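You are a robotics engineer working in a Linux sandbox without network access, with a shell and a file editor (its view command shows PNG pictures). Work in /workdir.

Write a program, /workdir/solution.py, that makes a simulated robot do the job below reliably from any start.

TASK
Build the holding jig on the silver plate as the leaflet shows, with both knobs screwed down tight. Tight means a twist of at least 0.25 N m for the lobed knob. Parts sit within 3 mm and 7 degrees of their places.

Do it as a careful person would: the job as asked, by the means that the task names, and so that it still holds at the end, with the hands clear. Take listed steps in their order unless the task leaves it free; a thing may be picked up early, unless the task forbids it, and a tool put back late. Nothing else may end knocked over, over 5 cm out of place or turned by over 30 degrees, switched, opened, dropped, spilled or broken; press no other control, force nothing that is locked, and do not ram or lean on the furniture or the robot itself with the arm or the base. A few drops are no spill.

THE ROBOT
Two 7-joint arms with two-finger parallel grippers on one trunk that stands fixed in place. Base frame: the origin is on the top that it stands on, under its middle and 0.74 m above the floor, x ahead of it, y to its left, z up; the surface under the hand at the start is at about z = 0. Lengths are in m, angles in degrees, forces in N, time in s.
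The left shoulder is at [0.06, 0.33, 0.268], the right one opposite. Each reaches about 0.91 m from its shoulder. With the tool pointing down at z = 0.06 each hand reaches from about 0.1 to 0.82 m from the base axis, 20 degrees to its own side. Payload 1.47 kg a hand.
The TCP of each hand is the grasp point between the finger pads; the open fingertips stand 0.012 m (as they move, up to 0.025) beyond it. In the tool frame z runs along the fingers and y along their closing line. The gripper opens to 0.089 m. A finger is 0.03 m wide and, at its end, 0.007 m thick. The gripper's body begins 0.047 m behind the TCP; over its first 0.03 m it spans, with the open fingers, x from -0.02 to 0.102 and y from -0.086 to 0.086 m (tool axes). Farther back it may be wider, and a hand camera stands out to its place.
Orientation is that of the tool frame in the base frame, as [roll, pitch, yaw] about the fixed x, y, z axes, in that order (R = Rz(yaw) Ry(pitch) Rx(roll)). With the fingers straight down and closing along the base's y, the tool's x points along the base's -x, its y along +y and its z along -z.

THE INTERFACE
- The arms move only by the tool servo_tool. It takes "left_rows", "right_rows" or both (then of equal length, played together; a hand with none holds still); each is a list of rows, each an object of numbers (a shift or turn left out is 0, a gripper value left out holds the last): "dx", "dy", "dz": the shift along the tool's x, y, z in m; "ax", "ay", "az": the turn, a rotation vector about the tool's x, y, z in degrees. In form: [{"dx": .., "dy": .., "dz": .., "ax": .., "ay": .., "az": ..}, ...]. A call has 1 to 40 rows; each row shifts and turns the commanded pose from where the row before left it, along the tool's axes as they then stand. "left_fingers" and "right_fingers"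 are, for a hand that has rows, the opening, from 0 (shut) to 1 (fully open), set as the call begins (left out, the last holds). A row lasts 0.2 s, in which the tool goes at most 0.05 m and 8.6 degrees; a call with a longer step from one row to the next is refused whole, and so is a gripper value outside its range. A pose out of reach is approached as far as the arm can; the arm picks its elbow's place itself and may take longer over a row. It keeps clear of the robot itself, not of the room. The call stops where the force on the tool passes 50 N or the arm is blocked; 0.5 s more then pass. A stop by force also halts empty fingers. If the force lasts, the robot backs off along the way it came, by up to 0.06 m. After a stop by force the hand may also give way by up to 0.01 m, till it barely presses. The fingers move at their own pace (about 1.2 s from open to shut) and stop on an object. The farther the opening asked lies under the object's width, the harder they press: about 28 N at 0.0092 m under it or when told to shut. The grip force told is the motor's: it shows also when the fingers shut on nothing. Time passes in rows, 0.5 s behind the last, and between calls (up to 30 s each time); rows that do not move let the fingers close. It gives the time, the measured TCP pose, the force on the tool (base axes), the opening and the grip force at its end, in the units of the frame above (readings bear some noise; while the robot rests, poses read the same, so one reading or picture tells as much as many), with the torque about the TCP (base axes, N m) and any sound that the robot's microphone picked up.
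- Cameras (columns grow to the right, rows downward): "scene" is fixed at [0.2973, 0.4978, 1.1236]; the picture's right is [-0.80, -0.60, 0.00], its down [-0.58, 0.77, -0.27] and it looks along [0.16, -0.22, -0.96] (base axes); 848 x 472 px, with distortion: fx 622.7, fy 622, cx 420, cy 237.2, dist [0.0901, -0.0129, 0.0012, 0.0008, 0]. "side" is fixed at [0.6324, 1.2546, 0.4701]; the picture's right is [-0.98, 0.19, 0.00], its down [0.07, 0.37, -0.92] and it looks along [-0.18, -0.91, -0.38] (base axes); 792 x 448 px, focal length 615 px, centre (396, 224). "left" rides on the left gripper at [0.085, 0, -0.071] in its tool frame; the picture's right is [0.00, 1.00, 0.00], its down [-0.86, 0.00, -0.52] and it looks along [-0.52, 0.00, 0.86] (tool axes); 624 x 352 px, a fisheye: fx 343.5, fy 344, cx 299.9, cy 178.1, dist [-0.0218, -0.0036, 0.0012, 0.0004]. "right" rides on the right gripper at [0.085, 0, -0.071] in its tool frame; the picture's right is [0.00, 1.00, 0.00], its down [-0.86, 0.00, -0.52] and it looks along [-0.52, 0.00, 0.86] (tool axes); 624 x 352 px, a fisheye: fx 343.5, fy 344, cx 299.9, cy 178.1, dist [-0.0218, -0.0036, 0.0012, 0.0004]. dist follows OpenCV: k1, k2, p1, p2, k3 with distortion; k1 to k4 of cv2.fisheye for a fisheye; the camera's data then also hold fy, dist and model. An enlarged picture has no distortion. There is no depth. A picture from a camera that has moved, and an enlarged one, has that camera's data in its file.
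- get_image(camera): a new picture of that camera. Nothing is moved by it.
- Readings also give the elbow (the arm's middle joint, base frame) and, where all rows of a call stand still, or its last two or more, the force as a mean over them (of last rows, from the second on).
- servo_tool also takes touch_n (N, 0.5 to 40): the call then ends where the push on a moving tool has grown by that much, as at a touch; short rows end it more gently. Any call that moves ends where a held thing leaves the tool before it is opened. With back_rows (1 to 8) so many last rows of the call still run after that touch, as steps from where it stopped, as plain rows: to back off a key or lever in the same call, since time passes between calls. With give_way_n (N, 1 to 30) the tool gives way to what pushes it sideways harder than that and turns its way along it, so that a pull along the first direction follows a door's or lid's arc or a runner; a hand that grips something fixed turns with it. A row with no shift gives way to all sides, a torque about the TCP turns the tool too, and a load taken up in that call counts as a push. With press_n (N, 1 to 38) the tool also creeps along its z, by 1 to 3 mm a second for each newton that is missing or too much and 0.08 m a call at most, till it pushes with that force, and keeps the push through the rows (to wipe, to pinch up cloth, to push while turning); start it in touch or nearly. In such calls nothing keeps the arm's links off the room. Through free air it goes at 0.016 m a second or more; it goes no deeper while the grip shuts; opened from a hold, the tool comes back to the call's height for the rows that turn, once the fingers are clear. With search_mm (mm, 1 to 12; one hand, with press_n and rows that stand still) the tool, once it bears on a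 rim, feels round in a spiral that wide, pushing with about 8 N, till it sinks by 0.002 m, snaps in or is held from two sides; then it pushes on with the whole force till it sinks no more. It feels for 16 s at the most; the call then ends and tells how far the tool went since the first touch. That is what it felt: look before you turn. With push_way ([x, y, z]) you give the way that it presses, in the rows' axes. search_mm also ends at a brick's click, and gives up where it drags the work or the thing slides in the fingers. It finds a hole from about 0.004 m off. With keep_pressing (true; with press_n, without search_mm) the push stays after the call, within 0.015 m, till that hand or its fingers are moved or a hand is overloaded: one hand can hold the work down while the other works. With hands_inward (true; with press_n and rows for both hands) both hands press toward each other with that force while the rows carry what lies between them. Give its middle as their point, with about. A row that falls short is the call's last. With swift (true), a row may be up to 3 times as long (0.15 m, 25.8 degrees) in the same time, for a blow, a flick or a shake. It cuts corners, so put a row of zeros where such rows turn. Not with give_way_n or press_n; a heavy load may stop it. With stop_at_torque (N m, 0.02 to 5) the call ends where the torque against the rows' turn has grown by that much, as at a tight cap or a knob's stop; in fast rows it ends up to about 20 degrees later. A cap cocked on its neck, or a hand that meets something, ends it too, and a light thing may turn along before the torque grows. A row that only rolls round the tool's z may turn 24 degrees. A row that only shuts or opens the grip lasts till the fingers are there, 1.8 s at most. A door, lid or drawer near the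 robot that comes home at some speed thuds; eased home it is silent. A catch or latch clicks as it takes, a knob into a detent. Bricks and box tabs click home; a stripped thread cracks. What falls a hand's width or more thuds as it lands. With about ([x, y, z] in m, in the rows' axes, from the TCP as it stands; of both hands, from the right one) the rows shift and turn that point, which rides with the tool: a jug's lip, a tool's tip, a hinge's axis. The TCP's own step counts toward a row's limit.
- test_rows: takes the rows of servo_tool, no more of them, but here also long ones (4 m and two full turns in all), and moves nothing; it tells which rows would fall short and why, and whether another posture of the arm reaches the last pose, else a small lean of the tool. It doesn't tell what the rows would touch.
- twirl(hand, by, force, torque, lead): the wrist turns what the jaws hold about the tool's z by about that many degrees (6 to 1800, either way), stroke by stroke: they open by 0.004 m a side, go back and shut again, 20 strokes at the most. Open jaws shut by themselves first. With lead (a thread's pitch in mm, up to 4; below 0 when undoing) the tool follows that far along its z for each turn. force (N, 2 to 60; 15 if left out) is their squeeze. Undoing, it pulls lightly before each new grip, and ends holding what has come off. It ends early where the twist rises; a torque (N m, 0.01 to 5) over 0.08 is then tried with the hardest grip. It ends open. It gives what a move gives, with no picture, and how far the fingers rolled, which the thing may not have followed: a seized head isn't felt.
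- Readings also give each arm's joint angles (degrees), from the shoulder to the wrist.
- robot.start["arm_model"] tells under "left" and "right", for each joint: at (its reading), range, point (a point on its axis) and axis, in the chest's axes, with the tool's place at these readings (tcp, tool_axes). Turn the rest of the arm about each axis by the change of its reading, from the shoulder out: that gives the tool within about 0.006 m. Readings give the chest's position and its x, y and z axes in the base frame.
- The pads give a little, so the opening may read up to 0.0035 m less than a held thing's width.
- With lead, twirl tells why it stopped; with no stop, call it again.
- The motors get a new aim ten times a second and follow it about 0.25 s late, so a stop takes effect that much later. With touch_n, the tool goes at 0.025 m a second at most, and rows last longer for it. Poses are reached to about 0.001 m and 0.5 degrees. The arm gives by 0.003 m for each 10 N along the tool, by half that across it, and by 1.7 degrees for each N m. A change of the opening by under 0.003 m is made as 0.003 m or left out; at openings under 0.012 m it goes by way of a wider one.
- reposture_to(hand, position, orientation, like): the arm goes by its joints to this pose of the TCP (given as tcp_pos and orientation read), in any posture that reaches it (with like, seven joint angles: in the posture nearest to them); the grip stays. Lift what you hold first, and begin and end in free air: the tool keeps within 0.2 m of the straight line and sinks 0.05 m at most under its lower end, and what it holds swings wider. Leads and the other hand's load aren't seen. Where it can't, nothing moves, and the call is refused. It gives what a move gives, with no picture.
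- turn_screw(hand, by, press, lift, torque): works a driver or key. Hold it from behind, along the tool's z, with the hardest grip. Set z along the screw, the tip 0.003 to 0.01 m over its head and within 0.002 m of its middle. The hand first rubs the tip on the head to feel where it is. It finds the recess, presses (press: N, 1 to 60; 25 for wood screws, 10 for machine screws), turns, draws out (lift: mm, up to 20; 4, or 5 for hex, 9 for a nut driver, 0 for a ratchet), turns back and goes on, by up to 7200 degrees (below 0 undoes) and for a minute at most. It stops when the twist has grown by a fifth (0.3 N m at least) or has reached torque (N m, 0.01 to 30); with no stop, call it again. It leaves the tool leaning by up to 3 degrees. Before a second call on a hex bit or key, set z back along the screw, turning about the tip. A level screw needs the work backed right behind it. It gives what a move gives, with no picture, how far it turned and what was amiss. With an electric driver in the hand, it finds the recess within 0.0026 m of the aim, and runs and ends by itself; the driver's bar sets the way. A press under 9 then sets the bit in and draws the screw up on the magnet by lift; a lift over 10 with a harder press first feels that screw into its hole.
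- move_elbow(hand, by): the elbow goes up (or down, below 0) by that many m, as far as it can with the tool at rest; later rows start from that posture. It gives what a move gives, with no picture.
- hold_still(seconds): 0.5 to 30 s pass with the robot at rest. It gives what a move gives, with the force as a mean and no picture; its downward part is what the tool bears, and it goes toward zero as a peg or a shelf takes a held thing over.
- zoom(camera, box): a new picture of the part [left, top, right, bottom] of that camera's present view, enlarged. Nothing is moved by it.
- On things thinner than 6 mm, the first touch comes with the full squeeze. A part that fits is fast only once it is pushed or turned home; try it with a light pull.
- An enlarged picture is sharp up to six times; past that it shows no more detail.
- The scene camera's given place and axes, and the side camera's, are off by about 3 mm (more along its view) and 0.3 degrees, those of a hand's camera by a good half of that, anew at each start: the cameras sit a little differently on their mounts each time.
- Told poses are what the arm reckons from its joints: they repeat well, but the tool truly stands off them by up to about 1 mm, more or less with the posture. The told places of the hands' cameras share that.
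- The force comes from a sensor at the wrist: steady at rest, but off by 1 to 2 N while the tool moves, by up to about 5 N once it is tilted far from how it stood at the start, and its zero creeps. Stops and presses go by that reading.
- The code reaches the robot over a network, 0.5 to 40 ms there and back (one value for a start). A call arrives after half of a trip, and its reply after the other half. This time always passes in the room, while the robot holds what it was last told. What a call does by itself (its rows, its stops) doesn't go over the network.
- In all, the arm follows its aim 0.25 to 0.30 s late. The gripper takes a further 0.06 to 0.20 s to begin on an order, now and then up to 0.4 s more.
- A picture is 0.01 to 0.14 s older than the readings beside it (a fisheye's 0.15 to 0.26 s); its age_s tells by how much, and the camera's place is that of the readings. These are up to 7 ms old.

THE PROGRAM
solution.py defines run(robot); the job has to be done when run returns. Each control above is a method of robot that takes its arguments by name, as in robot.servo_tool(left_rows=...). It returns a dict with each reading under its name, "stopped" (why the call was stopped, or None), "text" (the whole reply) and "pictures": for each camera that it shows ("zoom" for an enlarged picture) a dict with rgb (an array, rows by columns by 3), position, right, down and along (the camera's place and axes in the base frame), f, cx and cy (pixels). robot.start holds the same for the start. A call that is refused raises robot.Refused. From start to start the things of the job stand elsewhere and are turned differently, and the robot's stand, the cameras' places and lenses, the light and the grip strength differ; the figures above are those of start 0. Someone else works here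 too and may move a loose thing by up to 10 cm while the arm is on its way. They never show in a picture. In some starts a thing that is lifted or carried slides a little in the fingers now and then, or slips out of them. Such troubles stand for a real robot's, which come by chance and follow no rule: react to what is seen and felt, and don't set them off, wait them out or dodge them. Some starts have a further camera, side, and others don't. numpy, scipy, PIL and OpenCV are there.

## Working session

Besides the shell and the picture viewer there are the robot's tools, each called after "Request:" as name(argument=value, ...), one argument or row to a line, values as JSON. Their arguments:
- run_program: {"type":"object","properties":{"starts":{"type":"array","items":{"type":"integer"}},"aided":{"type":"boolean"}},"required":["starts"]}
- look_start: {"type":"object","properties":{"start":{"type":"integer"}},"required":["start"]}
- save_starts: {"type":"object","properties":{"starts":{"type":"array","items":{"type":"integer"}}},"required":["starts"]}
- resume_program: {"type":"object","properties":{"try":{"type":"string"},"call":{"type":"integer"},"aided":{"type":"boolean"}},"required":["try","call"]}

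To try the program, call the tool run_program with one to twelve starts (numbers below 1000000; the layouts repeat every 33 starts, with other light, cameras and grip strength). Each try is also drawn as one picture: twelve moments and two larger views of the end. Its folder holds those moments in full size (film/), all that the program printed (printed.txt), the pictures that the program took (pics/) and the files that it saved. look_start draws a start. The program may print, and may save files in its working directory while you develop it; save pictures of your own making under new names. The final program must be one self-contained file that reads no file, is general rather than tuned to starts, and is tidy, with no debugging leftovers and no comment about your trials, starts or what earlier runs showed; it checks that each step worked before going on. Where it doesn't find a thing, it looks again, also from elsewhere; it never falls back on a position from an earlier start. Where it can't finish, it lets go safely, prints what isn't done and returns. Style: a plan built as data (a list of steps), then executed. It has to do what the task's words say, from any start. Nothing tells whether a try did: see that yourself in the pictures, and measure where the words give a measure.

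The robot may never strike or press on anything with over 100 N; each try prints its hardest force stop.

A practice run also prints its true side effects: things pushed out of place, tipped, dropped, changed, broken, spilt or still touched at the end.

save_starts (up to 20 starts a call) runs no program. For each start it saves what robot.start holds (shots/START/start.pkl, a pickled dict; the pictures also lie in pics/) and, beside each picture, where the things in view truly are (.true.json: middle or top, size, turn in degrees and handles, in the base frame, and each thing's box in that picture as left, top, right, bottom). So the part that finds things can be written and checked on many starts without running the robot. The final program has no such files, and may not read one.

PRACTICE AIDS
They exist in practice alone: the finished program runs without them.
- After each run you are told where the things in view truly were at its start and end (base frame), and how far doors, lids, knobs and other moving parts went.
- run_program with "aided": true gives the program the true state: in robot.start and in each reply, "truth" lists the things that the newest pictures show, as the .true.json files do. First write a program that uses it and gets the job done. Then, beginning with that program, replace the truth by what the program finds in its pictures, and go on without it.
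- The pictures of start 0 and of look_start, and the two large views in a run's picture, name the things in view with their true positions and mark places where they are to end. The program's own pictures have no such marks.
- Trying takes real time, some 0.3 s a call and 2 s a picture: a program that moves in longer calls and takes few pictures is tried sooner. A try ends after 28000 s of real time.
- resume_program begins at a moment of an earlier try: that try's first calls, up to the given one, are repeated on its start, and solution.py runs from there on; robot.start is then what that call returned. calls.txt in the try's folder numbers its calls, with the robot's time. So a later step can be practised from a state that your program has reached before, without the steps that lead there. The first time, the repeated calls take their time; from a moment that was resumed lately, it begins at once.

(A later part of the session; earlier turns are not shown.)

Request:
run_program(
  starts=[20,53,55,58,63,54,56,60,86,88,61,64],
  aided=true,
)

```text
start 20: the program ran to its end; ended at 1239 s after 396 calls; force stops 0; side effects: none; picture: runs/026_start20/film.png
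truly, at the start (base frame, m): jig plate middle [0.429, 0.276, 0.06], turned -44.0 degrees; riser block middle [0.712, 0.357, 0.021], turned 101.0 degrees; load cell middle [0.641, 0.518, 0.029], turned -135.0 degrees; rest pad middle [0.528, 0.496, 0.029], turned -135.0 degrees; probe holder middle [0.756, 0.471, 0.017], turned 158.0 degrees; touch probe middle [0.597, 0.474, 0.041], turned -135.0 degrees; stop post middle [0.554, 0.431, 0.047], turned -135.0 degrees; clamp tower middle [0.743, 0.527, 0.057], turned -135.0 degrees; clamp arm middle [0.702, 0.579, 0.032], turned -135.0 degrees; brass washer middle [0.653, 0.62, 0.032], turned -135.0 degrees; riser block middle [0.16, -0.014, 0.032], turned -137.0 degrees; load cell middle [0.224, -0.098, 0.016], turned 100.0 degrees; rest pad middle [0.075, 0.082, 0.029], turned -137.0 degrees; probe holder middle [0.305, -0.026, 0.017], turned 133.0 degrees; touch probe middle [0.143, 0.058, 0.041], turned -137.0 degrees; stop post middle [0.099, 0.017, 0.047], turned -137.0 degrees
truly, at the end (base frame, m): jig plate middle [0.429, 0.276, 0.06], turned -44.0 degrees; riser block middle [0.473, 0.258, 0.028], turned -44.0 degrees; load cell middle [0.41, 0.319, 0.055], turned 151.0 degrees; rest pad middle [0.41, 0.319, 0.07], turned 76.0 degrees; probe holder middle [0.421, 0.204, 0.033], turned -44.0 degrees; touch probe middle [0.428, 0.211, 0.069], turned 124.0 degrees; stop post middle [0.446, 0.358, 0.043], turned 178.0 degrees; clamp tower middle [0.518, 0.216, 0.053], turned 136.0 degrees; clamp arm middle [0.505, 0.228, 0.093], turned 136.0 degrees; brass washer middle [0.369, 0.358, 0.105], turned 46.0 degrees; riser block middle [0.41, 0.319, 0.028], turned -44.0 degrees; load cell middle [0.474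, 0.258, 0.055], turned 28.0 degrees; rest pad middle [0.474, 0.258, 0.07], turned 136.0 degrees; probe holder middle [0.357, 0.264, 0.033], turned -44.0 degrees; touch probe middle [0.364, 0.271, 0.069], turned -135.0 degrees; stop post middle [0.51, 0.297, 0.043], turned 109.0 degrees
left stop post: done.
right stop post: done.
left riser block: done.
right riser block: done.
left load cell: done.
right load cell: done.
left rest pad: done.
right rest pad: done.
left probe holder: done.
right probe holder: done.
left touch probe: done.
right touch probe: done.
left clamp tower: done.
right clamp tower: done.
left clamp arm: done.
right clamp arm: done.
left brass washer: done.
right brass washer: done.
left lobed knob: done.
right lobed knob: done.

start 53: the program ran to its end; ended at 1342 s after 452 calls; force stops 0; side effects: none; picture: runs/026_start53/film.png
truly, at the start (base frame, m): jig plate middle [0.429, 0.276, 0.06], turned -44.0 degrees; riser block middle [0.712, 0.357, 0.021], turned 101.0 degrees; load cell middle [0.641, 0.518, 0.029], turned -135.0 degrees; rest pad middle [0.528, 0.496, 0.029], turned -135.0 degrees; probe holder middle [0.756, 0.471, 0.017], turned 158.0 degrees; touch probe middle [0.597, 0.474, 0.041], turned -135.0 degrees; stop post middle [0.554, 0.431, 0.047], turned -135.0 degrees; clamp tower middle [0.743, 0.527, 0.057], turned -135.0 degrees; clamp arm middle [0.702, 0.579, 0.032], turned -135.0 degrees; brass washer middle [0.653, 0.62, 0.032], turned -135.0 degrees; riser block middle [0.16, -0.014, 0.032], turned -137.0 degrees; load cell middle [0.224, -0.098, 0.016], turned 100.0 degrees; rest pad middle [0.075, 0.082, 0.029], turned -137.0 degrees; probe holder middle [0.305, -0.026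, 0.017], turned 133.0 degrees; touch probe middle [0.143, 0.058, 0.041], turned -137.0 degrees; stop post middle [0.099, 0.017, 0.047], turned -137.0 degrees
truly, at the end (base frame, m): jig plate middle [0.428, 0.276, 0.06], turned -44.0 degrees; riser block middle [0.409, 0.319, 0.028], turned -44.0 degrees; load cell middle [0.41, 0.319, 0.055], turned -135.0 degrees; rest pad middle [0.41, 0.319, 0.07], turned 47.0 degrees; probe holder middle [0.42, 0.203, 0.033], turned -43.0 degrees; touch probe middle [0.428, 0.211, 0.069], turned 106.0 degrees; stop post middle [0.446, 0.357, 0.043], turned 179.0 degrees; clamp tower middle [0.517, 0.215, 0.053], turned 136.0 degrees; clamp arm middle [0.505, 0.228, 0.093], turned 136.0 degrees; brass washer middle [0.369, 0.358, 0.105], turned -179.0 degrees; riser block middle [0.473, 0.258, 0.028], turned -44.0 degrees; load cell middle [0.474, 0.258, 0.055], turned 11.0 degrees; rest pad middle [0.474, 0.258, 0.07], turned 137.0 degrees; probe holder middle [0.357, 0.264, 0.033], turned -44.0 degrees; touch probe middle [0.364, 0.272, 0.069], turned 148.0 degrees; stop post middle [0.51, 0.297, 0.043], turned 122.0 degrees
left stop post: done.
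right stop post: done.
left riser block: the riser block would not go in.
left riser block: the riser block would not go in.
left riser block: done.
right riser block: done.
left load cell: done.
right load cell: done.
left rest pad: done.
right rest pad: done.
left probe holder: done.
right probe holder: the move was stopped in row 5 (left hand): the held thing left the tool.
right probe holder: done.
left touch probe: done.
right touch probe: done.
left clamp tower: done.
right clamp tower: done.
left clamp arm: done.
right clamp arm: done.
left brass washer: done.
right brass washer: done.
left lobed knob: done.
right lobed knob: done.

start 55: the program ran to its end; ended at 1262 s after 414 calls; force stops 0; side effects: none; picture: runs/026_start55/film.png
truly, at the start (base frame, m): jig plate middle [0.442, 0.353, 0.06], turned 142.0 degrees; riser block middle [0.807, 0.46, 0.021], turned -120.0 degrees; load cell middle [0.672, 0.564, 0.029], turned -124.0 degrees; rest pad middle [0.565, 0.521, 0.029], turned -124.0 degrees; probe holder middle [0.737, 0.436, 0.017], turned 174.0 degrees; touch probe middle [0.637, 0.512, 0.041], turned -124.0 degrees; stop post middle [0.603, 0.462, 0.047], turned -124.0 degrees; clamp tower middle [0.771, 0.591, 0.057], turned -124.0 degrees; clamp arm middle [0.72, 0.635, 0.032], turned -124.0 degrees; brass washer middle [0.664, 0.666, 0.032], turned -124.0 degrees; riser block middle [0.312, 0.001, 0.021], turned 169.0 degrees; load cell middle [0.25, 0.127, 0.029], turned -135.0 degrees; rest pad middle [0.136, 0.104, 0.029], turned -135.0 degrees; probe holder middle [0.179, -0.054, 0.017], turned -115.0 degrees; touch probe middle [0.205, 0.082, 0.041], turned -135.0 degrees; stop post middle [0.163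, 0.04, 0.047], turned -135.0 degrees
truly, at the end (base frame, m): jig plate middle [0.442, 0.353, 0.06], turned 142.0 degrees; riser block middle [0.466, 0.312, 0.028], turned -38.0 degrees; load cell middle [0.466, 0.312, 0.055], turned 151.0 degrees; rest pad middle [0.467, 0.312, 0.07], turned -158.0 degrees; probe holder middle [0.512, 0.372, 0.033], turned 142.0 degrees; touch probe middle [0.506, 0.364, 0.069], turned -2.0 degrees; stop post middle [0.433, 0.27, 0.043], turned 172.0 degrees; clamp tower middle [0.348, 0.404, 0.053], turned -38.0 degrees; clamp arm middle [0.362, 0.393, 0.093], turned -38.0 degrees; brass washer middle [0.51, 0.278, 0.105], turned -158.0 degrees; riser block middle [0.397, 0.366, 0.028], turned -38.0 degrees; load cell middle [0.397, 0.366, 0.055], turned -173.0 degrees; rest pad middle [0.398, 0.365, 0.07], turned 113.0 degrees; probe holder middle [0.444, 0.426, 0.033], turned 142.0 degrees; touch probe middle [0.437, 0.417, 0.069], turned -129.0 degrees; stop post middle [0.364, 0.324, 0.043], turned -116.0 degrees
left stop post: done.
right stop post: done.
left riser block: the move was stopped in row 8 (left hand): the held thing left the tool.
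left riser block: done.
right riser block: done.
left load cell: done.
right load cell: done.
left rest pad: done.
right rest pad: the rest pad is not where it was.
right rest pad: done.
left probe holder: done.
right probe holder: done.
left touch probe: done.
right touch probe: done.
left clamp tower: done.
right clamp tower: done.
left clamp arm: done.
right clamp arm: done.
left brass washer: done.
right brass washer: done.
left lobed knob: done.
right lobed knob: done.

start 58: the program ran to its end; ended at 1249 s after 409 calls; force stops 0; side effects: none; picture: runs/026_start58/film.png
truly, at the start (base frame, m): jig plate middle [0.473, 0.31, 0.06], turned 141.0 degrees; riser block middle [0.733, 0.39, 0.021], turned -104.0 degrees; load cell middle [0.682, 0.569, 0.029], turned -139.0 degrees; rest pad middle [0.567, 0.554, 0.029], turned -139.0 degrees; probe holder middle [0.805, 0.422, 0.017], turned 56.0 degrees; touch probe middle [0.634, 0.528, 0.041], turned -139.0 degrees; stop post middle [0.589, 0.488, 0.047], turned -139.0 degrees; clamp tower middle [0.784, 0.571, 0.057], turned -139.0 degrees; clamp arm middle [0.746, 0.626, 0.032], turned -139.0 degrees; brass washer middle [0.7, 0.67, 0.032], turned -139.0 degrees; riser block middle [0.295, -0.013, 0.021], turned 165.0 degrees; load cell middle [0.25, 0.127, 0.029], turned -135.0 degrees; rest pad middle [0.136, 0.104, 0.029], turned -135.0 degrees; probe holder middle [0.344, -0.002, 0.024], turned -52.0 degrees; touch probe middle [0.205, 0.082, 0.041], turned -135.0 degrees; stop post middle [0.163, 0.04, 0.047], turned -135.0 degrees
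truly, at the end (base frame, m): jig plate middle [0.473, 0.311, 0.06], turned 141.0 degrees; riser block middle [0.496, 0.269, 0.028], turned -39.0 degrees; load cell middle [0.497, 0.269, 0.055], turned -158.0 degrees; rest pad middle [0.497, 0.269, 0.07], turned 111.0 degrees; probe holder middle [0.476, 0.383, 0.033], turned 141.0 degrees; touch probe middle [0.537, 0.32, 0.069], turned -26.0 degrees; stop post middle [0.463, 0.228, 0.043], turned 170.0 degrees; clamp tower middle [0.38, 0.364, 0.053], turned -38.0 degrees; clamp arm middle [0.394, 0.353, 0.093], turned -39.0 degrees; brass washer middle [0.385, 0.36, 0.105], turned 141.0 degrees; riser block middle [0.428, 0.324, 0.028], turned -39.0 degrees; load cell middle [0.429, 0.324, 0.055], turned -113.0 degrees; rest pad middle [0.428, 0.324, 0.07], turned -68.0 degrees; probe holder middle [0.544, 0.328, 0.033], turned 141.0 degrees; touch probe middle [0.47, 0.375, 0.069], turned -71.0 degrees; stop post middle [0.395, 0.283, 0.043], turned -116.0 degrees
left stop post: done.
right stop post: done.
left riser block: done.
right riser block: done.
left load cell: done.
right load cell: done.
left rest pad: done.
right rest pad: done.
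left probe holder: the probe holder is not where it was.
left probe holder: done.
right probe holder: done.
left touch probe: done.
right touch probe: done.
left clamp tower: done.
right clamp tower: done.
left clamp arm: done.
right clamp arm: done.
left brass washer: done.
right brass washer: done.
left lobed knob: done.
right lobed knob: done.

start 63: the program ran to its end; ended at 1261 s after 407 calls; force stops 0; side effects: none; picture: runs/026_start63/film.png
truly, at the start (base frame, m): jig plate middle [0.402, 0.387, 0.06], turned 141.0 degrees; riser block middle [0.793, 0.485, 0.021], turned 22.0 degrees; load cell middle [0.65, 0.557, 0.029], turned -128.0 degrees; rest pad middle [0.541, 0.52, 0.029], turned -128.0 degrees; probe holder middle [0.764, 0.344, 0.017], turned 53.0 degrees; touch probe middle [0.612, 0.507, 0.041], turned -128.0 degrees; stop post middle [0.576, 0.46, 0.047], turned -128.0 degrees; clamp tower middle [0.75, 0.579, 0.057], turned -128.0 degrees; clamp arm middle [0.703, 0.625, 0.032], turned -128.0 degrees; brass washer middle [0.648, 0.66, 0.032], turned -128.0 degrees; riser block middle [0.368, 0.016, 0.021], turned -86.0 degrees; load cell middle [0.291, -0.012, 0.016], turned 123.0 degrees; rest pad middle [0.118, 0.102, 0.029], turned -129.0 degrees; probe holder middle [0.271, 0.085, 0.037], turned -129.0 degrees; touch probe middle [0.188, 0.086, 0.041], turned -129.0 degrees; stop post middle [0.15, 0.04, 0.047], turned -129.0 degrees
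truly, at the end (base frame, m): jig plate middle [0.402, 0.387, 0.06], turned 142.0 degrees; riser block middle [0.357, 0.4, 0.028], turned 142.0 degrees; load cell middle [0.357, 0.401, 0.055], turned 150.0 degrees; rest pad middle [0.426, 0.346, 0.07], turned 156.0 degrees; probe holder middle [0.405, 0.46, 0.033], turned 142.0 degrees; touch probe middle [0.467, 0.397, 0.069], turned -27.0 degrees; stop post middle [0.393, 0.304, 0.043], turned 129.0 degrees; clamp tower middle [0.308, 0.438, 0.053], turned -38.0 degrees; clamp arm middle [0.323, 0.428, 0.093], turned -38.0 degrees; brass washer middle [0.47, 0.31, 0.105], turned -174.0 degrees; riser block middle [0.426, 0.345, 0.028], turned 141.0 degrees; load cell middle [0.427, 0.345, 0.055], turned 165.0 degrees; rest pad middle [0.358, 0.4, 0.07], turned -53.0 degrees; probe holder middle [0.473, 0.405, 0.033], turned 142.0 degrees; touch probe middle [0.398, 0.451, 0.069], turned -28.0 degrees; stop post middle [0.324, 0.359, 0.043], turned -8.0 degrees
left stop post: done.
right stop post: done.
left riser block: done.
right riser block: the move was stopped in row 5 (left hand): the held thing left the tool.
right riser block: done.
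left load cell: done.
right load cell: done.
left rest pad: done.
right rest pad: done.
left probe holder: done.
right probe holder: done.
left touch probe: done.
right touch probe: the touch probe would not go in.
right touch probe: done.
left clamp tower: done.
right clamp tower: done.
left clamp arm: done.
right clamp arm: done.
left brass washer: done.
right brass washer: done.
left lobed knob: done.
right lobed knob: done.

start 54: the program ran to its end; ended at 1221 s after 415 calls; force stops 0; side effects: none; picture: runs/026_start54/film.png
truly, at the start (base frame, m): jig plate middle [0.419, 0.303, 0.06], turned -135.0 degrees; riser block middle [0.641, 0.332, 0.021], turned 120.0 degrees; load cell middle [0.733, 0.404, 0.016], turned -72.0 degrees; rest pad middle [0.518, 0.496, 0.029], turned -134.0 degrees; probe holder middle [0.669, 0.466, 0.037], turned -134.0 degrees; touch probe middle [0.587, 0.475, 0.041], turned -134.0 degrees; stop post middle [0.545, 0.432, 0.047], turned -134.0 degrees; clamp tower middle [0.733, 0.529, 0.057], turned -134.0 degrees; clamp arm middle [0.691, 0.581, 0.032], turned -134.0 degrees; brass washer middle [0.641, 0.622, 0.032], turned -134.0 degrees; riser block middle [0.337, -0.001, 0.021], turned 119.0 degrees; load cell middle [0.207, 0.099, 0.029], turned -145.0 degrees; rest pad middle [0.092, 0.096, 0.029], turned -145.0 degrees; probe holder middle [0.238, -0.136, 0.017], turned -12.0 degrees; touch probe middle [0.156, 0.063, 0.041], turned -145.0 degrees; stop post middle [0.107, 0.028, 0.047], turned -145.0 degrees
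truly, at the end (base frame, m): jig plate middle [0.419, 0.303, 0.06], turned -135.0 degrees; riser block middle [0.463, 0.321, 0.028], turned 45.0 degrees; load cell middle [0.463, 0.32, 0.055], turned -1.0 degrees; rest pad middle [0.464, 0.32, 0.07], turned -106.0 degrees; probe holder middle [0.409, 0.374, 0.033], turned -135.0 degrees; touch probe middle [0.416, 0.367, 0.069], turned -76.0 degrees; stop post middle [0.5, 0.284, 0.043], turned -92.0 degrees; clamp tower middle [0.356, 0.215, 0.053], turned 44.0 degrees; clamp arm middle [0.494, 0.352, 0.093], turned -135.0 degrees; brass washer middle [0.502, 0.36, 0.105], turned -55.0 degrees; riser block middle [0.4, 0.258, 0.028], turned 45.0 degrees; load cell middle [0.401, 0.258, 0.055], turned -45.0 degrees; rest pad middle [0.401, 0.258, 0.07], turned -121.0 degrees; probe holder middle [0.347, 0.312, 0.033], turned -135.0 degrees; touch probe middle [0.354, 0.305, 0.069], turned -28.0 degrees; stop post middle [0.438, 0.221, 0.043], turned -106.0 degrees
left stop post: done.
right stop post: done.
left riser block: the fingers did not close on the riser block.
left riser block: done.
right riser block: done.
left load cell: done.
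right load cell: done.
left rest pad: done.
right rest pad: done.
left probe holder: done.
right probe holder: done.
left touch probe: done.
right touch probe: done.
left clamp tower: done.
right clamp tower: done.
left clamp arm: done.
right clamp arm: done.
left brass washer: done.
right brass washer: done.
left lobed knob: done.
right lobed knob: done.

start 56: the program ran to its end; ended at 1568 s after 581 calls; force stops 0; side effects: none; picture: runs/026_start56/film.png
truly, at the start (base frame, m): jig plate middle [0.454, 0.338, 0.06], turned -135.0 degrees; riser block middle [0.733, 0.402, 0.021], turned 84.0 degrees; load cell middle [0.659, 0.562, 0.029], turned -135.0 degrees; rest pad middle [0.546, 0.54, 0.029], turned -135.0 degrees; probe holder middle [0.799, 0.514, 0.017], turned 165.0 degrees; touch probe middle [0.615, 0.517, 0.041], turned -135.0 degrees; stop post middle [0.572, 0.475, 0.047], turned -135.0 degrees; clamp tower middle [0.761, 0.569, 0.057], turned -135.0 degrees; clamp arm middle [0.72, 0.622, 0.032], turned -135.0 degrees; brass washer middle [0.672, 0.663, 0.032], turned -135.0 degrees; riser block middle [0.217, 0.014, 0.032], turned -137.0 degrees; load cell middle [0.246, 0.129, 0.029], turned -137.0 degrees; rest pad middle [0.133, 0.111, 0.029], turned -137.0 degrees; probe holder middle [0.331, -0.07, 0.017], turned 55.0 degrees; touch probe middle [0.2, 0.086, 0.041], turned -137.0 degrees; stop post middle [0.156, 0.045, 0.047], turned -137.0 degrees
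truly, at the end (base frame, m): jig plate middle [0.454, 0.338, 0.06], turned -135.0 degrees; riser block middle [0.436, 0.294, 0.028], turned -135.0 degrees; load cell middle [0.499, 0.356, 0.055], turned -82.0 degrees; rest pad middle [0.499, 0.356, 0.07], turned -135.0 degrees; probe holder middle [0.799, 0.514, 0.017], turned 165.0 degrees; touch probe middle [0.615, 0.517, 0.041], turned -135.0 degrees; stop post middle [0.536, 0.319, 0.043], turned -89.0 degrees; clamp tower middle [0.761, 0.569, 0.057], turned -135.0 degrees; clamp arm middle [0.72, 0.622, 0.032], turned -135.0 degrees; brass washer middle [0.672, 0.663, 0.032], turned -135.0 degrees; riser block middle [0.498, 0.356, 0.028], turned -135.0 degrees; load cell middle [0.436, 0.294, 0.055], turned -44.0 degrees; rest pad middle [0.436, 0.294, 0.07], turned 12.0 degrees; probe holder middle [0.341, -0.08, 0.017], turned 120.0 degrees; touch probe middle [0.2, 0.086, 0.041], turned -137.0 degrees; stop post middle [0.473, 0.256, 0.043], turned -57.0 degrees
left stop post: done.
right stop post: done.
left riser block: done.
right riser block: the riser block would not go in.
right riser block: the riser block would not go in.
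right riser block: done.
left load cell: done.
right load cell: done.
left rest pad: done.
right rest pad: done.
left probe holder: the move was stopped in row 7 (left hand): the held thing left the tool.
Stopped: the probe holder could not be seated: the move was stopped in row 7 (left hand): the held thing left the tool.
Not done: left probe holder, right probe holder, left touch probe, right touch probe, left clamp tower, right clamp tower, left clamp arm, right clamp arm, left brass washer, right brass washer, left lobed knob, right lobed knob
Traceback (most recent call last):
  File "solution.py", line 2352, in run
    fitter.fit_part(steps[0])
    ~~~~~~~~~~~~~~~^^^^^^^^^^
  File "solution.py", line 2430, in _fit_part2
    return _fit_part(self,step)
  File "solution.py", line 1981, in fit_part
    raise Setback(f"the {part.name} could not be seated: {trouble}")
<run_path>.Setback: the probe holder could not be seated: the move was stopped in row 7 (left hand): the held thing left the tool

start 60: the program ran to its end; ended at 1214 s after 407 calls; force stops 0; side effects: none; picture: runs/026_start60/film.png
truly, at the start (base frame, m): jig plate middle [0.454, 0.338, 0.06], turned -135.0 degrees; riser block middle [0.696, 0.356, 0.021], turned 128.0 degrees; load cell middle [0.761, 0.434, 0.016], turned 108.0 degrees; rest pad middle [0.561, 0.536, 0.029], turned -135.0 degrees; probe holder middle [0.847, 0.468, 0.017], turned 72.0 degrees; touch probe middle [0.63, 0.514, 0.041], turned -135.0 degrees; stop post middle [0.588, 0.471, 0.047], turned -135.0 degrees; clamp tower middle [0.776, 0.567, 0.057], turned -135.0 degrees; clamp arm middle [0.735, 0.619, 0.032], turned -135.0 degrees; brass washer middle [0.686, 0.66, 0.032],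 turned -135.0 degrees; riser block middle [0.188, 0.033, 0.032], turned -141.0 degrees; load cell middle [0.225, 0.146, 0.029], turned -141.0 degrees; rest pad middle [0.11, 0.135, 0.029], turned -141.0 degrees; probe holder middle [0.257, -0.12, 0.017], turned 34.0 degrees; touch probe middle [0.176, 0.106, 0.041], turned -141.0 degrees; stop post middle [0.13, 0.068, 0.047], turned -141.0 degrees
truly, at the end (base frame, m): jig plate middle [0.454, 0.338, 0.06], turned -135.0 degrees; riser block middle [0.498, 0.356, 0.028], turned -135.0 degrees; load cell middle [0.499, 0.356, 0.055], turned -158.0 degrees; rest pad middle [0.499, 0.356, 0.07], turned -180.0 degrees; probe holder middle [0.382, 0.348, 0.033], turned -135.0 degrees; touch probe middle [0.451, 0.403, 0.069], turned 166.0 degrees; stop post middle [0.535, 0.319, 0.043], turned -120.0 degrees; clamp tower middle [0.392, 0.251, 0.053], turned 45.0 degrees; clamp arm middle [0.404, 0.263, 0.093], turned 45.0 degrees; brass washer middle [0.537, 0.396, 0.105], turned -120.0 degrees; riser block middle [0.436, 0.294, 0.028], turned -135.0 degrees; load cell middle [0.436, 0.294, 0.055], turned -59.0 degrees; rest pad middle [0.436, 0.294, 0.07], turned 30.0 degrees; probe holder middle [0.444, 0.41, 0.033], turned -135.0 degrees; touch probe middle [0.389, 0.341, 0.069], turned 15.0 degrees; stop post middle [0.473, 0.256, 0.043], turned 15.0 degrees
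left stop post: done.
right stop post: done.
left riser block: done.
right riser block: done.
left load cell: done.
right load cell: done.
left rest pad: done.
right rest pad: done.
left probe holder: the move was stopped in row 12 (left hand): the held thing left the tool.
left probe holder: the move was stopped in row 9 (left hand): the held thing left the tool.
left probe holder: done.
right probe holder: done.
left touch probe: done.
right touch probe: done.
left clamp tower: done.
right clamp tower: done.
left clamp arm: done.
right clamp arm: done.
left brass washer: done.
right brass washer: done.
left lobed knob: done.
right lobed knob: done.

start 86: the program ran to its end; ended at 1439 s after 454 calls; force stops 0; side effects: none; picture: runs/026_start86/film.png
truly, at the start (base frame, m): jig plate middle [0.429, 0.276, 0.06], turned -44.0 degrees; riser block middle [0.712, 0.357, 0.021], turned 101.0 degrees; load cell middle [0.641, 0.518, 0.029], turned -135.0 degrees; rest pad middle [0.528, 0.496, 0.029], turned -135.0 degrees; probe holder middle [0.756, 0.471, 0.017], turned 158.0 degrees; touch probe middle [0.597, 0.474, 0.041], turned -135.0 degrees; stop post middle [0.554, 0.431, 0.047], turned -135.0 degrees; clamp tower middle [0.743, 0.527, 0.057], turned -135.0 degrees; clamp arm middle [0.702, 0.579, 0.032], turned -135.0 degrees; brass washer middle [0.653, 0.62, 0.032], turned -135.0 degrees; riser block middle [0.16, -0.014, 0.032], turned -137.0 degrees; load cell middle [0.224, -0.098, 0.016], turned 100.0 degrees; rest pad middle [0.075, 0.082, 0.029], turned -137.0 degrees; probe holder middle [0.305, -0.026, 0.017], turned 133.0 degrees; touch probe middle [0.143, 0.058, 0.041], turned -137.0 degrees; stop post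 middle [0.099, 0.017, 0.047], turned -137.0 degrees
truly, at the end (base frame, m): jig plate middle [0.429, 0.276, 0.06], turned -44.0 degrees; riser block middle [0.409, 0.32, 0.028], turned -44.0 degrees; load cell middle [0.474, 0.258, 0.055], turned 116.0 degrees; rest pad middle [0.41, 0.321, 0.07], turned 91.0 degrees; probe holder middle [0.42, 0.204, 0.033], turned -43.0 degrees; touch probe middle [0.428, 0.211, 0.069], turned -120.0 degrees; stop post middle [0.446, 0.358, 0.043], turned -161.0 degrees; clamp tower middle [0.518, 0.215, 0.053], turned 136.0 degrees; clamp arm middle [0.506, 0.227, 0.093], turned 136.0 degrees; brass washer middle [0.369, 0.358, 0.105], turned 61.0 degrees; riser block middle [0.473, 0.258, 0.028], turned -44.0 degrees; load cell middle [0.41, 0.32, 0.055], turned -124.0 degrees; rest pad middle [0.474, 0.258, 0.07], turned 90.0 degrees; probe holder middle [0.357, 0.264, 0.033], turned -43.0 degrees; touch probe middle [0.364, 0.272, 0.069], turned -135.0 degrees; stop post middle [0.51, 0.296, 0.043], turned 123.0 degrees
left stop post: done.
right stop post: done.
left riser block: the riser block would not go in.
left riser block: the riser block would not go in.
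left riser block: done.
right riser block: done.
left load cell: done.
right load cell: done.
left rest pad: done.
right rest pad: the fingers did not close on the rest pad.
right rest pad: done.
left probe holder: done.
right probe holder: the move was stopped in row 25 (left hand): the held thing left the tool.
right probe holder: done.
left touch probe: done.
right touch probe: done.
left clamp tower: done.
right clamp tower: done.
left clamp arm: done.
right clamp arm: done.
left brass washer: done.
right brass washer: done.
left lobed knob: done.
right lobed knob: done.

start 88: the program ran to its end; ended at 1109 s after 367 calls; force stops 0; side effects: none; picture: runs/026_start88/film.png
truly, at the start (base frame, m): jig plate middle [0.442, 0.353, 0.06], turned 142.0 degrees; riser block middle [0.807, 0.46, 0.021], turned -120.0 degrees; load cell middle [0.672, 0.564, 0.029], turned -124.0 degrees; rest pad middle [0.565, 0.521, 0.029], turned -124.0 degrees; probe holder middle [0.737, 0.436, 0.017], turned 174.0 degrees; touch probe middle [0.637, 0.512, 0.041], turned -124.0 degrees; stop post middle [0.603, 0.462, 0.047], turned -124.0 degrees; clamp tower middle [0.771, 0.591, 0.057], turned -124.0 degrees; clamp arm middle [0.72, 0.635, 0.032], turned -124.0 degrees; brass washer middle [0.664, 0.666, 0.032], turned -124.0 degrees; riser block middle [0.312, 0.001, 0.021], turned 169.0 degrees; load cell middle [0.25, 0.127, 0.029], turned -135.0 degrees; rest pad middle [0.136, 0.104, 0.029], turned -135.0 degrees; probe holder middle [0.179, -0.054, 0.017], turned -115.0 degrees; touch probe middle [0.205, 0.082, 0.041], turned -135.0 degrees; stop post middle [0.163, 0.04, 0.047], turned -135.0 degrees
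truly, at the end (base frame, m): jig plate middle [0.442, 0.353, 0.06], turned 142.0 degrees; riser block middle [0.397, 0.366, 0.028], turned 142.0 degrees; load cell middle [0.466, 0.312, 0.055], turned -158.0 degrees; rest pad middle [0.467, 0.312, 0.07], turned -52.0 degrees; probe holder middle [0.512, 0.372, 0.033], turned 142.0 degrees; touch probe middle [0.506, 0.364, 0.069], turned -7.0 degrees; stop post middle [0.433, 0.27, 0.043], turned 170.0 degrees; clamp tower middle [0.347, 0.404, 0.053], turned -38.0 degrees; clamp arm middle [0.361, 0.394, 0.093], turned -38.0 degrees; brass washer middle [0.352, 0.401, 0.105], turned -173.0 degrees; riser block middle [0.466, 0.312, 0.028], turned -38.0 degrees; load cell middle [0.397, 0.366, 0.055], turned -143.0 degrees; rest pad middle [0.397, 0.366, 0.07], turned -67.0 degrees; probe holder middle [0.443, 0.426, 0.033], turned 142.0 degrees; touch probe middle [0.436, 0.418, 0.069], turned -25.0 degrees; stop post middle [0.364, 0.324, 0.043], turned -146.0 degrees
left stop post: done.
right stop post: done.
left riser block: done.
right riser block: done.
left load cell: done.
right load cell: done.
left rest pad: done.
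right rest pad: done.
left probe holder: done.
right probe holder: done.
left touch probe: done.
right touch probe: done.
left clamp tower: done.
right clamp tower: done.
left clamp arm: done.
right clamp arm: done.
left brass washer: done.
right brass washer: done.
left lobed knob: done.
right lobed knob: done.

start 61: the program ran to its end; ended at 1216 s after 396 calls; force stops 0; side effects: none; picture: runs/026_start61/film.png
truly, at the start (base frame, m): jig plate middle [0.454, 0.338, 0.06], turned -135.0 degrees; riser block middle [0.686, 0.376, 0.021], turned 108.0 degrees; load cell middle [0.677, 0.554, 0.029], turned -135.0 degrees; rest pad middle [0.564, 0.531, 0.029], turned -135.0 degrees; probe holder middle [0.765, 0.481, 0.017], turned -135.0 degrees; touch probe middle [0.632, 0.509, 0.041], turned -135.0 degrees; stop post middle [0.59, 0.467, 0.047], turned -135.0 degrees; clamp tower middle [0.779, 0.562, 0.057], turned -135.0 degrees; clamp arm middle [0.737, 0.614, 0.032], turned -135.0 degrees; brass washer middle [0.688, 0.655, 0.032], turned -135.0 degrees; riser block middle [0.277, -0.042, 0.021], turned -66.0 degrees; load cell middle [0.229, 0.146, 0.029], turned -135.0 degrees; rest pad middle [0.116, 0.123, 0.029], turned -135.0 degrees; probe holder middle [0.335, 0.048, 0.017], turned -103.0 degrees; touch probe middle [0.185, 0.101, 0.041], turned -135.0 degrees; stop post middle [0.143, 0.059, 0.047], turned -135.0 degrees
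truly, at the end (base frame, m): jig plate middle [0.454, 0.338, 0.06], turned -135.0 degrees; riser block middle [0.436, 0.294, 0.028], turned -135.0 degrees; load cell middle [0.499, 0.356, 0.055], turned -59.0 degrees; rest pad middle [0.499, 0.355, 0.07], turned -15.0 degrees; probe holder middle [0.444, 0.41, 0.033], turned -135.0 degrees; touch probe middle [0.452, 0.403, 0.069], turned -105.0 degrees; stop post middle [0.536, 0.319, 0.043], turned 179.0 degrees; clamp tower middle [0.392, 0.251, 0.053], turned 45.0 degrees; clamp arm middle [0.405, 0.263, 0.093], turned 45.0 degrees; brass washer middle [0.537, 0.396, 0.105], turned -120.0 degrees; riser block middle [0.498, 0.356, 0.028], turned -135.0 degrees; load cell middle [0.436, 0.294, 0.055], turned -31.0 degrees; rest pad middle [0.436, 0.294, 0.07], turned 30.0 degrees; probe holder middle [0.382, 0.348, 0.033], turned -135.0 degrees; touch probe middle [0.389, 0.34, 0.069], turned 15.0 degrees; stop post middle [0.473, 0.256, 0.043], turned -56.0 degrees
left stop post: done.
right stop post: done.
left riser block: done.
right riser block: the riser block would not go in.
right riser block: the riser block would not go in.
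right riser block: done.
left load cell: done.
right load cell: done.
left rest pad: done.
right rest pad: done.
left probe holder: done.
right probe holder: done.
left touch probe: done.
right touch probe: done.
left clamp tower: done.
right clamp tower: done.
left clamp arm: done.
right clamp arm: done.
left brass washer: done.
right brass washer: done.
left lobed knob: done.
right lobed knob: done.

start 64: the program ran to its end; ended at 1147 s after 374 calls; force stops 0; side effects: none; picture: runs/026_start64/film.png
truly, at the start (base frame, m): jig plate middle [0.454, 0.338, 0.06], turned -135.0 degrees; riser block middle [0.671, 0.349, 0.021], turned 73.0 degrees; load cell middle [0.701, 0.397, 0.016], turned -120.0 degrees; rest pad middle [0.571, 0.55, 0.029], turned -132.0 degrees; probe holder middle [0.723, 0.527, 0.037], turned -132.0 degrees; touch probe middle [0.64, 0.532, 0.041], turned -132.0 degrees; stop post middle [0.601, 0.487, 0.047], turned -132.0 degrees; clamp tower middle [0.783, 0.594, 0.057], turned -132.0 degrees; clamp arm middle [0.739, 0.643, 0.032], turned -132.0 degrees; brass washer middle [0.688, 0.681, 0.032], turned -132.0 degrees; riser block middle [0.224, 0.011, 0.032], turned -135.0 degrees; load cell middle [0.25, 0.127, 0.029], turned -135.0 degrees; rest pad middle [0.136, 0.104, 0.029], turned -135.0 degrees; probe holder middle [0.311, 0.021, 0.017], turned 169.0 degrees; touch probe middle [0.205, 0.082, 0.041], turned -135.0 degrees; stop post middle [0.163, 0.04, 0.047], turned -135.0 degrees
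truly, at the end (base frame, m): jig plate middle [0.454, 0.338, 0.06], turned -135.0 degrees; riser block middle [0.498, 0.356, 0.028], turned 45.0 degrees; load cell middle [0.499, 0.356, 0.055], turned -165.0 degrees; rest pad middle [0.499, 0.357, 0.07], turned -120.0 degrees; probe holder middle [0.445, 0.41, 0.033], turned -135.0 degrees; touch probe middle [0.452, 0.403, 0.069], turned -135.0 degrees; stop post middle [0.536, 0.319, 0.043], turned -118.0 degrees; clamp tower middle [0.392, 0.251, 0.053], turned 44.0 degrees; clamp arm middle [0.405, 0.263, 0.093], turned 45.0 degrees; brass washer middle [0.538, 0.396, 0.105], turned -120.0 degrees; riser block middle [0.436, 0.294, 0.028], turned -135.0 degrees; load cell middle [0.436, 0.293, 0.055], turned -61.0 degrees; rest pad middle [0.437, 0.293, 0.07], turned 15.0 degrees; probe holder middle [0.382, 0.347, 0.033], turned -135.0 degrees; touch probe middle [0.389, 0.34, 0.069], turned 3.0 degrees; stop post middle [0.473, 0.256, 0.043], turned -44.0 degrees
left stop post: done.
right stop post: done.
left riser block: the riser block would not go in.
left riser block: the riser block would not go in.
left riser block: done.
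right riser block: done.
left load cell: done.
right load cell: done.
left rest pad: done.
right rest pad: done.
left probe holder: done.
right probe holder: done.
left touch probe: done.
right touch probe: done.
left clamp tower: done.
right clamp tower: done.
left clamp arm: done.
right clamp arm: done.
left brass washer: done.
right brass washer: done.
left lobed knob: done.
right lobed knob: done.
```

```bash
cd /workdir && ls runs/026_start56 | head -30 && wc -l runs/026_start56/log.txt && grep -n "holder" runs/026_start56/log.txt | head -5; tail -n 150 runs/026_start56/log.txt | cut -c1-230
```

```text
calls.txt
film
film.png
log.txt
moves.txt
pics
printed.txt
solution.py
state0.pkl
state1.pkl
state2.pkl
state3.pkl
state4.pkl
state5.pkl
state6.pkl
state7.pkl
state8.pkl
views.pkl
391 runs/026_start56/log.txt
18:41 #4 nest probe holder[281.3 74.5 37.7 y-137.3 t0.0] 0.18
30:47 #5 nest probe holder[696.0 508.5 37.7 y-136.2 t0.0] 0.20
38:59 #7 identify 2 probe holder[797.3 514.5 15.2 y165.3 t110.0] 0.80
45:85 #11 identify 2 probe holder[330.4 -68.9 16.9 y55.2 t110.3] 0.78
156:400 #39 === STEP 8 left probe holder
817 #66 sites (286.27 -76.65 0.00) (317.45 -92.57 20.00)
817 #66 choose probe holder[313.0 -96.6 16.3 y149.8 t109.7] 17.90 grasp (0.00 17.14 12.53) 80.00 36
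824 #67 track probe holder[312.4 -97.3 15.9 y149.6 t109.9] 0.90 (1.01 0.31)
829 #67 grip 36.10 36 (1.05 -0.35 0.29) (-0.60 0.50 0.70)
831 #67 deliver inf 17.61 probe holder[318.0 -92.0 24.4 y120.0 t50.0]
835 #68 hold 0.84 (-0.47 -0.12 -0.04) 0.41 slid 0.83 (-0.95 -0.07 0.39) 0.25
841 #68 laid probe holder[310.9 -96.0 22.8 y119.8 t30.6] 6.04 19.21
854 #68 sites (335.24 -67.80 0.00) (310.90 -95.95 20.00)
865 #68 follow 5.59 0.43
872 #68 follow 1.86 0.37
881 #68 follow 2.04 0.32
884 #70 identify 2 probe holder[322.8 -84.4 22.3 y96.2 t29.4] 0.33
884 #70 identify 2 probe holder[341.0 -78.3 16.0 y119.4 t110.0] 0.78
884 #70 sites (310.90 -95.95 20.00)
884 #70 choose probe holder[341.0 -78.3 16.0 y119.4 t110.0] 21.38 grasp (0.00 18.15 2.32) 90.00 36
892 #71 track probe holder[341.4 -78.2 15.4 y119.5 t109.6] 0.90 (0.82 0.47)
896 #71 grip 36.10 36 (-0.46 0.45 0.74) (0.20 -0.10 0.70)
898 #71 deliver inf 22.53 probe holder[318.0 -92.0 24.4 y90.0 t50.0]
903 #72 hold 0.88 (-0.03 0.20 1.00) 1.66 slid 0.88 (-0.21 0.21 1.19) 1.96
909 #72 laid probe holder[310.0 -93.1 22.8 y90.0 t30.6] 6.53 19.24
924 #72 sites (336.45 -83.31 0.00) (309.99 -93.07 20.00)
934 #72 follow 1.64 0.28
942 #72 follow 2.36 0.30
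950 #72 follow 3.79 0.49
954 #74 identify 2 probe holder[319.9 -93.6 26.6 y-99.3 t27.8] 0.36
954 #74 identify 2 probe holder[343.1 -92.6 16.0 y90.3 t110.3] 0.80
954 #74 sites (309.99 -93.07 20.00)
954 #74 choose probe holder[343.1 -92.6 16.0 y90.3 t110.3] 21.18 grasp (0.00 13.06 3.53) 110.00 36
962 #75 track probe holder[342.7 -92.8 15.9 y90.1 t110.1] 0.86 (0.46 0.33)
967 #75 grip 36.10 36 (0.08 0.77 -0.86) (0.00 0.40 0.30)
969 #75 deliver inf 24.94 probe holder[318.0 -92.0 16.7 y-60.0 t110.0]
977 #76 hold 0.88 (-0.55 0.12 0.05) 0.69 slid 0.88 (-0.70 0.10 0.18) 0.71
983 #76 laid probe holder[317.7 -92.7 16.7 y-60.1 t110.0] 0.88 0.43
985 #76 choose probe holder[317.7 -92.7 16.7 y-60.1 t110.0] 17.30 grasp (0.00 17.14 12.53) 80.00 36
988 #77 track probe holder[317.0 -92.5 15.8 y-60.2 t110.1] 0.89 (1.14 0.18)
993 #77 grip 36.10 36 (0.70 -0.50 0.22) (0.20 0.10 0.40)
995 #77 deliver inf 17.61 probe holder[318.0 -92.0 24.4 y120.0 t50.0]
1002 #78 hold 0.82 (-0.21 -0.32 0.04) 0.69 slid 0.82 (-0.14 -0.32 -0.02) 0.80
1008 #78 laid probe holder[311.7 -96.2 22.8 y120.1 t30.6] 5.95 19.42
1021 #78 sites (340.33 -64.77 0.00) (311.73 -96.17 20.00)
1031 #78 follow 2.57 0.22
1038 #78 follow 2.06 0.35
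1047 #78 follow 3.81 0.40
1051 #80 identify 2 probe holder[325.6 -87.8 21.4 y120.0 t29.9] 0.34
1051 #80 identify 2 probe holder[345.3 -76.0 16.4 y120.4 t110.2] 0.77
1051 #80 sites (311.73 -96.17 20.00)
1051 #80 choose probe holder[345.3 -76.0 16.4 y120.4 t110.2] 26.67 grasp (0.00 11.60 0.60) 120.00 36
1057 #81 track probe holder[346.4 -75.8 15.7 y120.2 t109.8] 0.93 (1.28 0.59)
1062 #81 grip 36.10 36 (-0.18 0.09 0.29) (0.00 0.40 0.50)
1064 #81 deliver inf 25.33 probe holder[318.0 -92.0 16.7 y150.0 t110.0]
1067 #82 hold 0.88 (-0.42 0.02 -0.23) 0.31 slid 0.86 (-1.57 -0.16 1.73) 2.15
1073 #82 laid probe holder[317.6 -92.1 16.7 y150.1 t110.0] 0.54 0.17
1075 #82 choose probe holder[317.6 -92.1 16.7 y150.1 t110.0] 17.93 grasp (0.00 17.14 12.53) 80.00 36
1082 #83 track probe holder[316.6 -93.3 15.9 y149.9 t110.1] 0.91 (1.76 0.23)
1087 #83 grip 36.10 36 (-0.37 0.23 -0.21) (-0.10 0.40 0.70)
1089 #83 deliver inf 17.61 probe holder[318.0 -92.0 24.4 y120.0 t50.0]
1093 #84 hold 0.81 (-0.50 -0.07 -0.12) 0.52 slid 0.83 (-1.26 -0.03 0.50) 0.31
1099 #84 laid probe holder[310.6 -96.2 22.8 y119.9 t30.6] 6.43 19.25
1112 #84 sites (339.20 -65.52 0.00) (310.64 -96.18 20.00)
1123 #84 follow 3.85 0.36
1139 #84 follow 2.64 0.25
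1142 #86 identify 2 None 0
1142 #86 identify 2 probe holder[344.6 -76.5 16.2 y119.2 t109.9] 0.79
1142 #86 sites (310.64 -96.18 20.00)
1142 #86 choose probe holder[344.6 -76.5 16.2 y119.2 t109.9] 24.45 grasp (0.00 12.15 2.32) 90.00 36
1149 #87 track probe holder[344.8 -76.1 15.4 y119.7 t109.5] 0.90 (0.87 0.63)
1154 #87 grip 36.10 36 (0.29 -0.06 0.16) (0.00 0.00 0.80)
1156 #87 deliver inf 24.64 probe holder[318.0 -92.0 27.5 y90.0 t50.0]
1161 #88 hold 0.88 (-0.36 0.06 0.18) 0.60 slid 0.88 (-0.50 0.07 0.29) 0.62
1167 #88 laid probe holder[308.8 -92.4 22.8 y90.0 t30.6] 8.06 19.59
1182 #88 sites (333.95 -82.70 0.00) (308.83 -92.40 20.00)
1192 #88 follow 2.97 0.14
1197 #90 identify 2 probe holder[317.6 -90.5 25.8 y-85.4 t28.1] 0.35
1197 #90 identify 2 probe holder[340.7 -92.4 16.2 y89.7 t110.4] 0.79
1197 #90 sites (308.83 -92.40 20.00)
1197 #90 choose probe holder[340.7 -92.4 16.2 y89.7 t110.4] 21.18 grasp (0.00 13.06 3.53) 110.00 36
1206 #91 track probe holder[340.4 -92.4 16.1 y89.8 t110.2] 0.85 (0.33 0.24)
1210 #91 grip 36.10 36 (-0.34 0.05 -0.05) (0.10 0.10 0.50)
1212 #91 deliver inf 24.94 probe holder[318.0 -92.0 16.7 y-60.0 t110.0]
1219 #92 hold 0.86 (-0.41 0.37 0.28) 0.71 slid 0.86 (-0.57 0.34 0.46) 0.67
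1225 #92 laid probe holder[317.0 -92.1 16.7 y-59.7 t110.0] 0.59 0.30
1227 #92 choose probe holder[317.0 -92.1 16.7 y-59.7 t110.0] 17.30 grasp (0.00 17.14 12.53) 80.00 36
1230 #93 track probe holder[317.1 -92.5 15.8 y-59.6 t110.1] 0.89 (0.92 0.15)
1235 #93 grip 36.10 36 (-0.32 0.01 -0.64) (-0.10 0.00 0.50)
1237 #93 deliver inf 17.61 probe holder[318.0 -92.0 24.4 y120.0 t50.0]
1244 #94 hold 0.85 (-0.52 -0.09 -0.13) 0.76 slid 0.85 (-1.04 -0.04 0.31) 0.57
1250 #94 laid probe holder[310.3 -96.5 22.8 y120.1 t30.6] 6.59 19.65
1260 #94 follow 1.86 0.37
1263 #94 sites (335.27 -67.22 0.00) (310.28 -96.55 20.00)
1273 #94 follow 2.23 0.32
1280 #94 follow 2.98 0.32
1290 #94 follow 1.98 0.43
1294 #96 identify 2 None 0
1294 #96 identify 2 probe holder[341.0 -78.0 15.9 y119.8 t110.0] 0.79
1294 #96 sites (310.28 -96.55 20.00)
1294 #96 choose probe holder[341.0 -78.0 15.9 y119.8 t110.0] 21.38 grasp (0.00 18.15 2.32) 90.00 36
1301 #97 track probe holder[341.3 -77.8 15.4 y120.0 t109.7] 0.90 (0.64 0.39)
1306 #97 grip 36.10 36 (0.36 0.66 -0.14) (-0.10 0.50 0.80)
1308 #97 deliver inf 22.53 probe holder[318.0 -92.0 24.4 y90.0 t50.0]
1312 #98 hold 0.87 (0.02 0.48 0.42) 0.35 slid 0.87 (0.00 0.48 0.45) 0.37
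1317 #98 laid probe holder[310.4 -92.1 22.8 y89.8 t30.6] 6.60 19.30
1332 #98 sites (337.06 -83.11 0.00) (310.42 -92.15 20.00)
1343 #98 follow 4.77 0.27
1348 #100 identify 2 probe holder[320.7 -90.4 25.8 y-85.3 t30.7] 0.35
1348 #100 identify 2 probe holder[343.8 -92.3 16.2 y90.0 t110.1] 0.80
1348 #100 sites (310.42 -92.15 20.00)
1348 #100 choose probe holder[343.8 -92.3 16.2 y90.0 t110.1] 21.18 grasp (0.00 13.06 3.53) 110.00 36
1356 #101 track probe holder[343.8 -92.0 16.1 y90.2 t110.1] 0.86 (0.33 0.16)
1361 #101 grip 36.10 36 (0.10 0.37 0.49) (0.00 0.20 0.50)
1363 #101 deliver inf 24.94 probe holder[318.0 -92.0 16.7 y-60.0 t110.0]
1372 #102 hold 0.89 (-1.00 0.42 0.10) 0.99 slid 0.90 (-1.32 0.43 0.44) 0.91
1378 #102 laid probe holder[317.7 -91.8 16.7 y-60.3 t110.0] 0.42 0.18
1380 #102 choose probe holder[317.7 -91.8 16.7 y-60.3 t110.0] 17.30 grasp (0.00 17.14 12.53) 80.00 36
1383 #103 track probe holder[317.5 -92.1 16.1 y-60.6 t110.0] 0.89 (0.76 0.30)
1388 #103 grip 36.10 36 (-0.06 -0.56 0.78) (0.20 0.00 0.30)
1390 #103 deliver inf 17.61 probe holder[318.0 -92.0 24.4 y120.0 t50.0]
1396 #104 hold 0.75 (-0.27 -0.28 0.15) 0.58 slid 0.76 (-1.04 -0.28 0.89) 1.30
1402 #104 laid probe holder[310.8 -96.0 22.8 y120.4 t30.6] 5.81 19.54
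1416 #104 sites (335.63 -67.05 0.00) (310.76 -96.00 20.00)
1426 #104 follow 2.38 0.19
1433 #104 follow 4.00 0.30
1442 #104 follow 4.59 0.41
1446 #106 identify 2 probe holder[321.4 -89.7 21.8 y120.5 t31.3] 0.33
1446 #106 identify 2 probe holder[341.6 -78.0 16.2 y119.8 t109.9] 0.76
1446 #106 sites (310.76 -96.00 20.00)
1446 #106 choose probe holder[341.6 -78.0 16.2 y119.8 t109.9] 21.39 grasp (0.00 18.15 2.32) 90.00 36
1453 #107 track probe holder[342.0 -77.7 15.6 y120.1 t109.5] 0.90 (0.85 0.52)
1459 #107 grip 36.10 36 (0.20 -0.26 0.32) (0.30 0.00 0.70)
1460 #107 deliver inf 22.53 probe holder[318.0 -92.0 24.4 y90.0 t50.0]
1465 #108 hold 0.87 (-0.54 0.12 0.54) 0.29 slid 0.88 (-0.78 0.13 0.76) 0.36
1470 #108 laid probe holder[310.2 -92.2 22.8 y90.1 t30.6] 6.50 19.23
1483 #108 follow 2.63 0.30
1485 #108 sites (336.34 -82.78 0.00) (310.20 -92.17 20.00)
1496 #108 follow 4.32 0.22
1500 #110 identify 2 probe holder[319.3 -90.1 26.3 y-85.3 t29.4] 0.36
1500 #110 identify 2 probe holder[343.3 -91.9 16.3 y90.0 t110.1] 0.79
1500 #110 sites (310.20 -92.17 20.00)
1500 #110 choose probe holder[343.3 -91.9 16.3 y90.0 t110.1] 21.18 grasp (0.00 13.06 3.53) 110.00 36
1509 #111 track probe holder[342.8 -91.7 16.1 y90.1 t110.1] 0.86 (0.60 0.13)
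1514 #111 grip 36.10 36 (-0.22 -0.10 0.29) (0.20 0.20 0.60)
1516 #111 deliver inf 24.94 probe holder[318.0 -92.0 16.7 y-60.0 t110.0]
1525 #112 hold 0.88 (-0.46 0.35 0.13) 0.99 slid 0.87 (-0.58 0.34 0.26) 0.99
1531 #112 laid probe holder[318.2 -92.7 16.7 y-59.8 t110.0] 0.65 0.03
1533 #112 choose probe holder[318.2 -92.7 16.7 y-59.8 t110.0] 17.30 grasp (0.00 17.14 12.53) 80.00 36
1536 #113 track probe holder[318.5 -92.8 16.1 y-59.8 t110.0] 0.90 (0.66 0.12)
1541 #113 grip 36.10 36 (0.22 -0.32 0.64) (0.10 0.40 0.30)
1543 #113 deliver inf 17.61 probe holder[318.0 -92.0 24.4 y120.0 t50.0]
1550 #114 hold 0.83 (0.59 -0.13 0.29) 0.20 slid 0.84 (0.82 -0.16 0.09) 0.45
1556 #114 laid probe holder[310.9 -96.2 22.8 y120.3 t30.6] 5.48 19.13
1564 #114 follow 1.55 0.32
```

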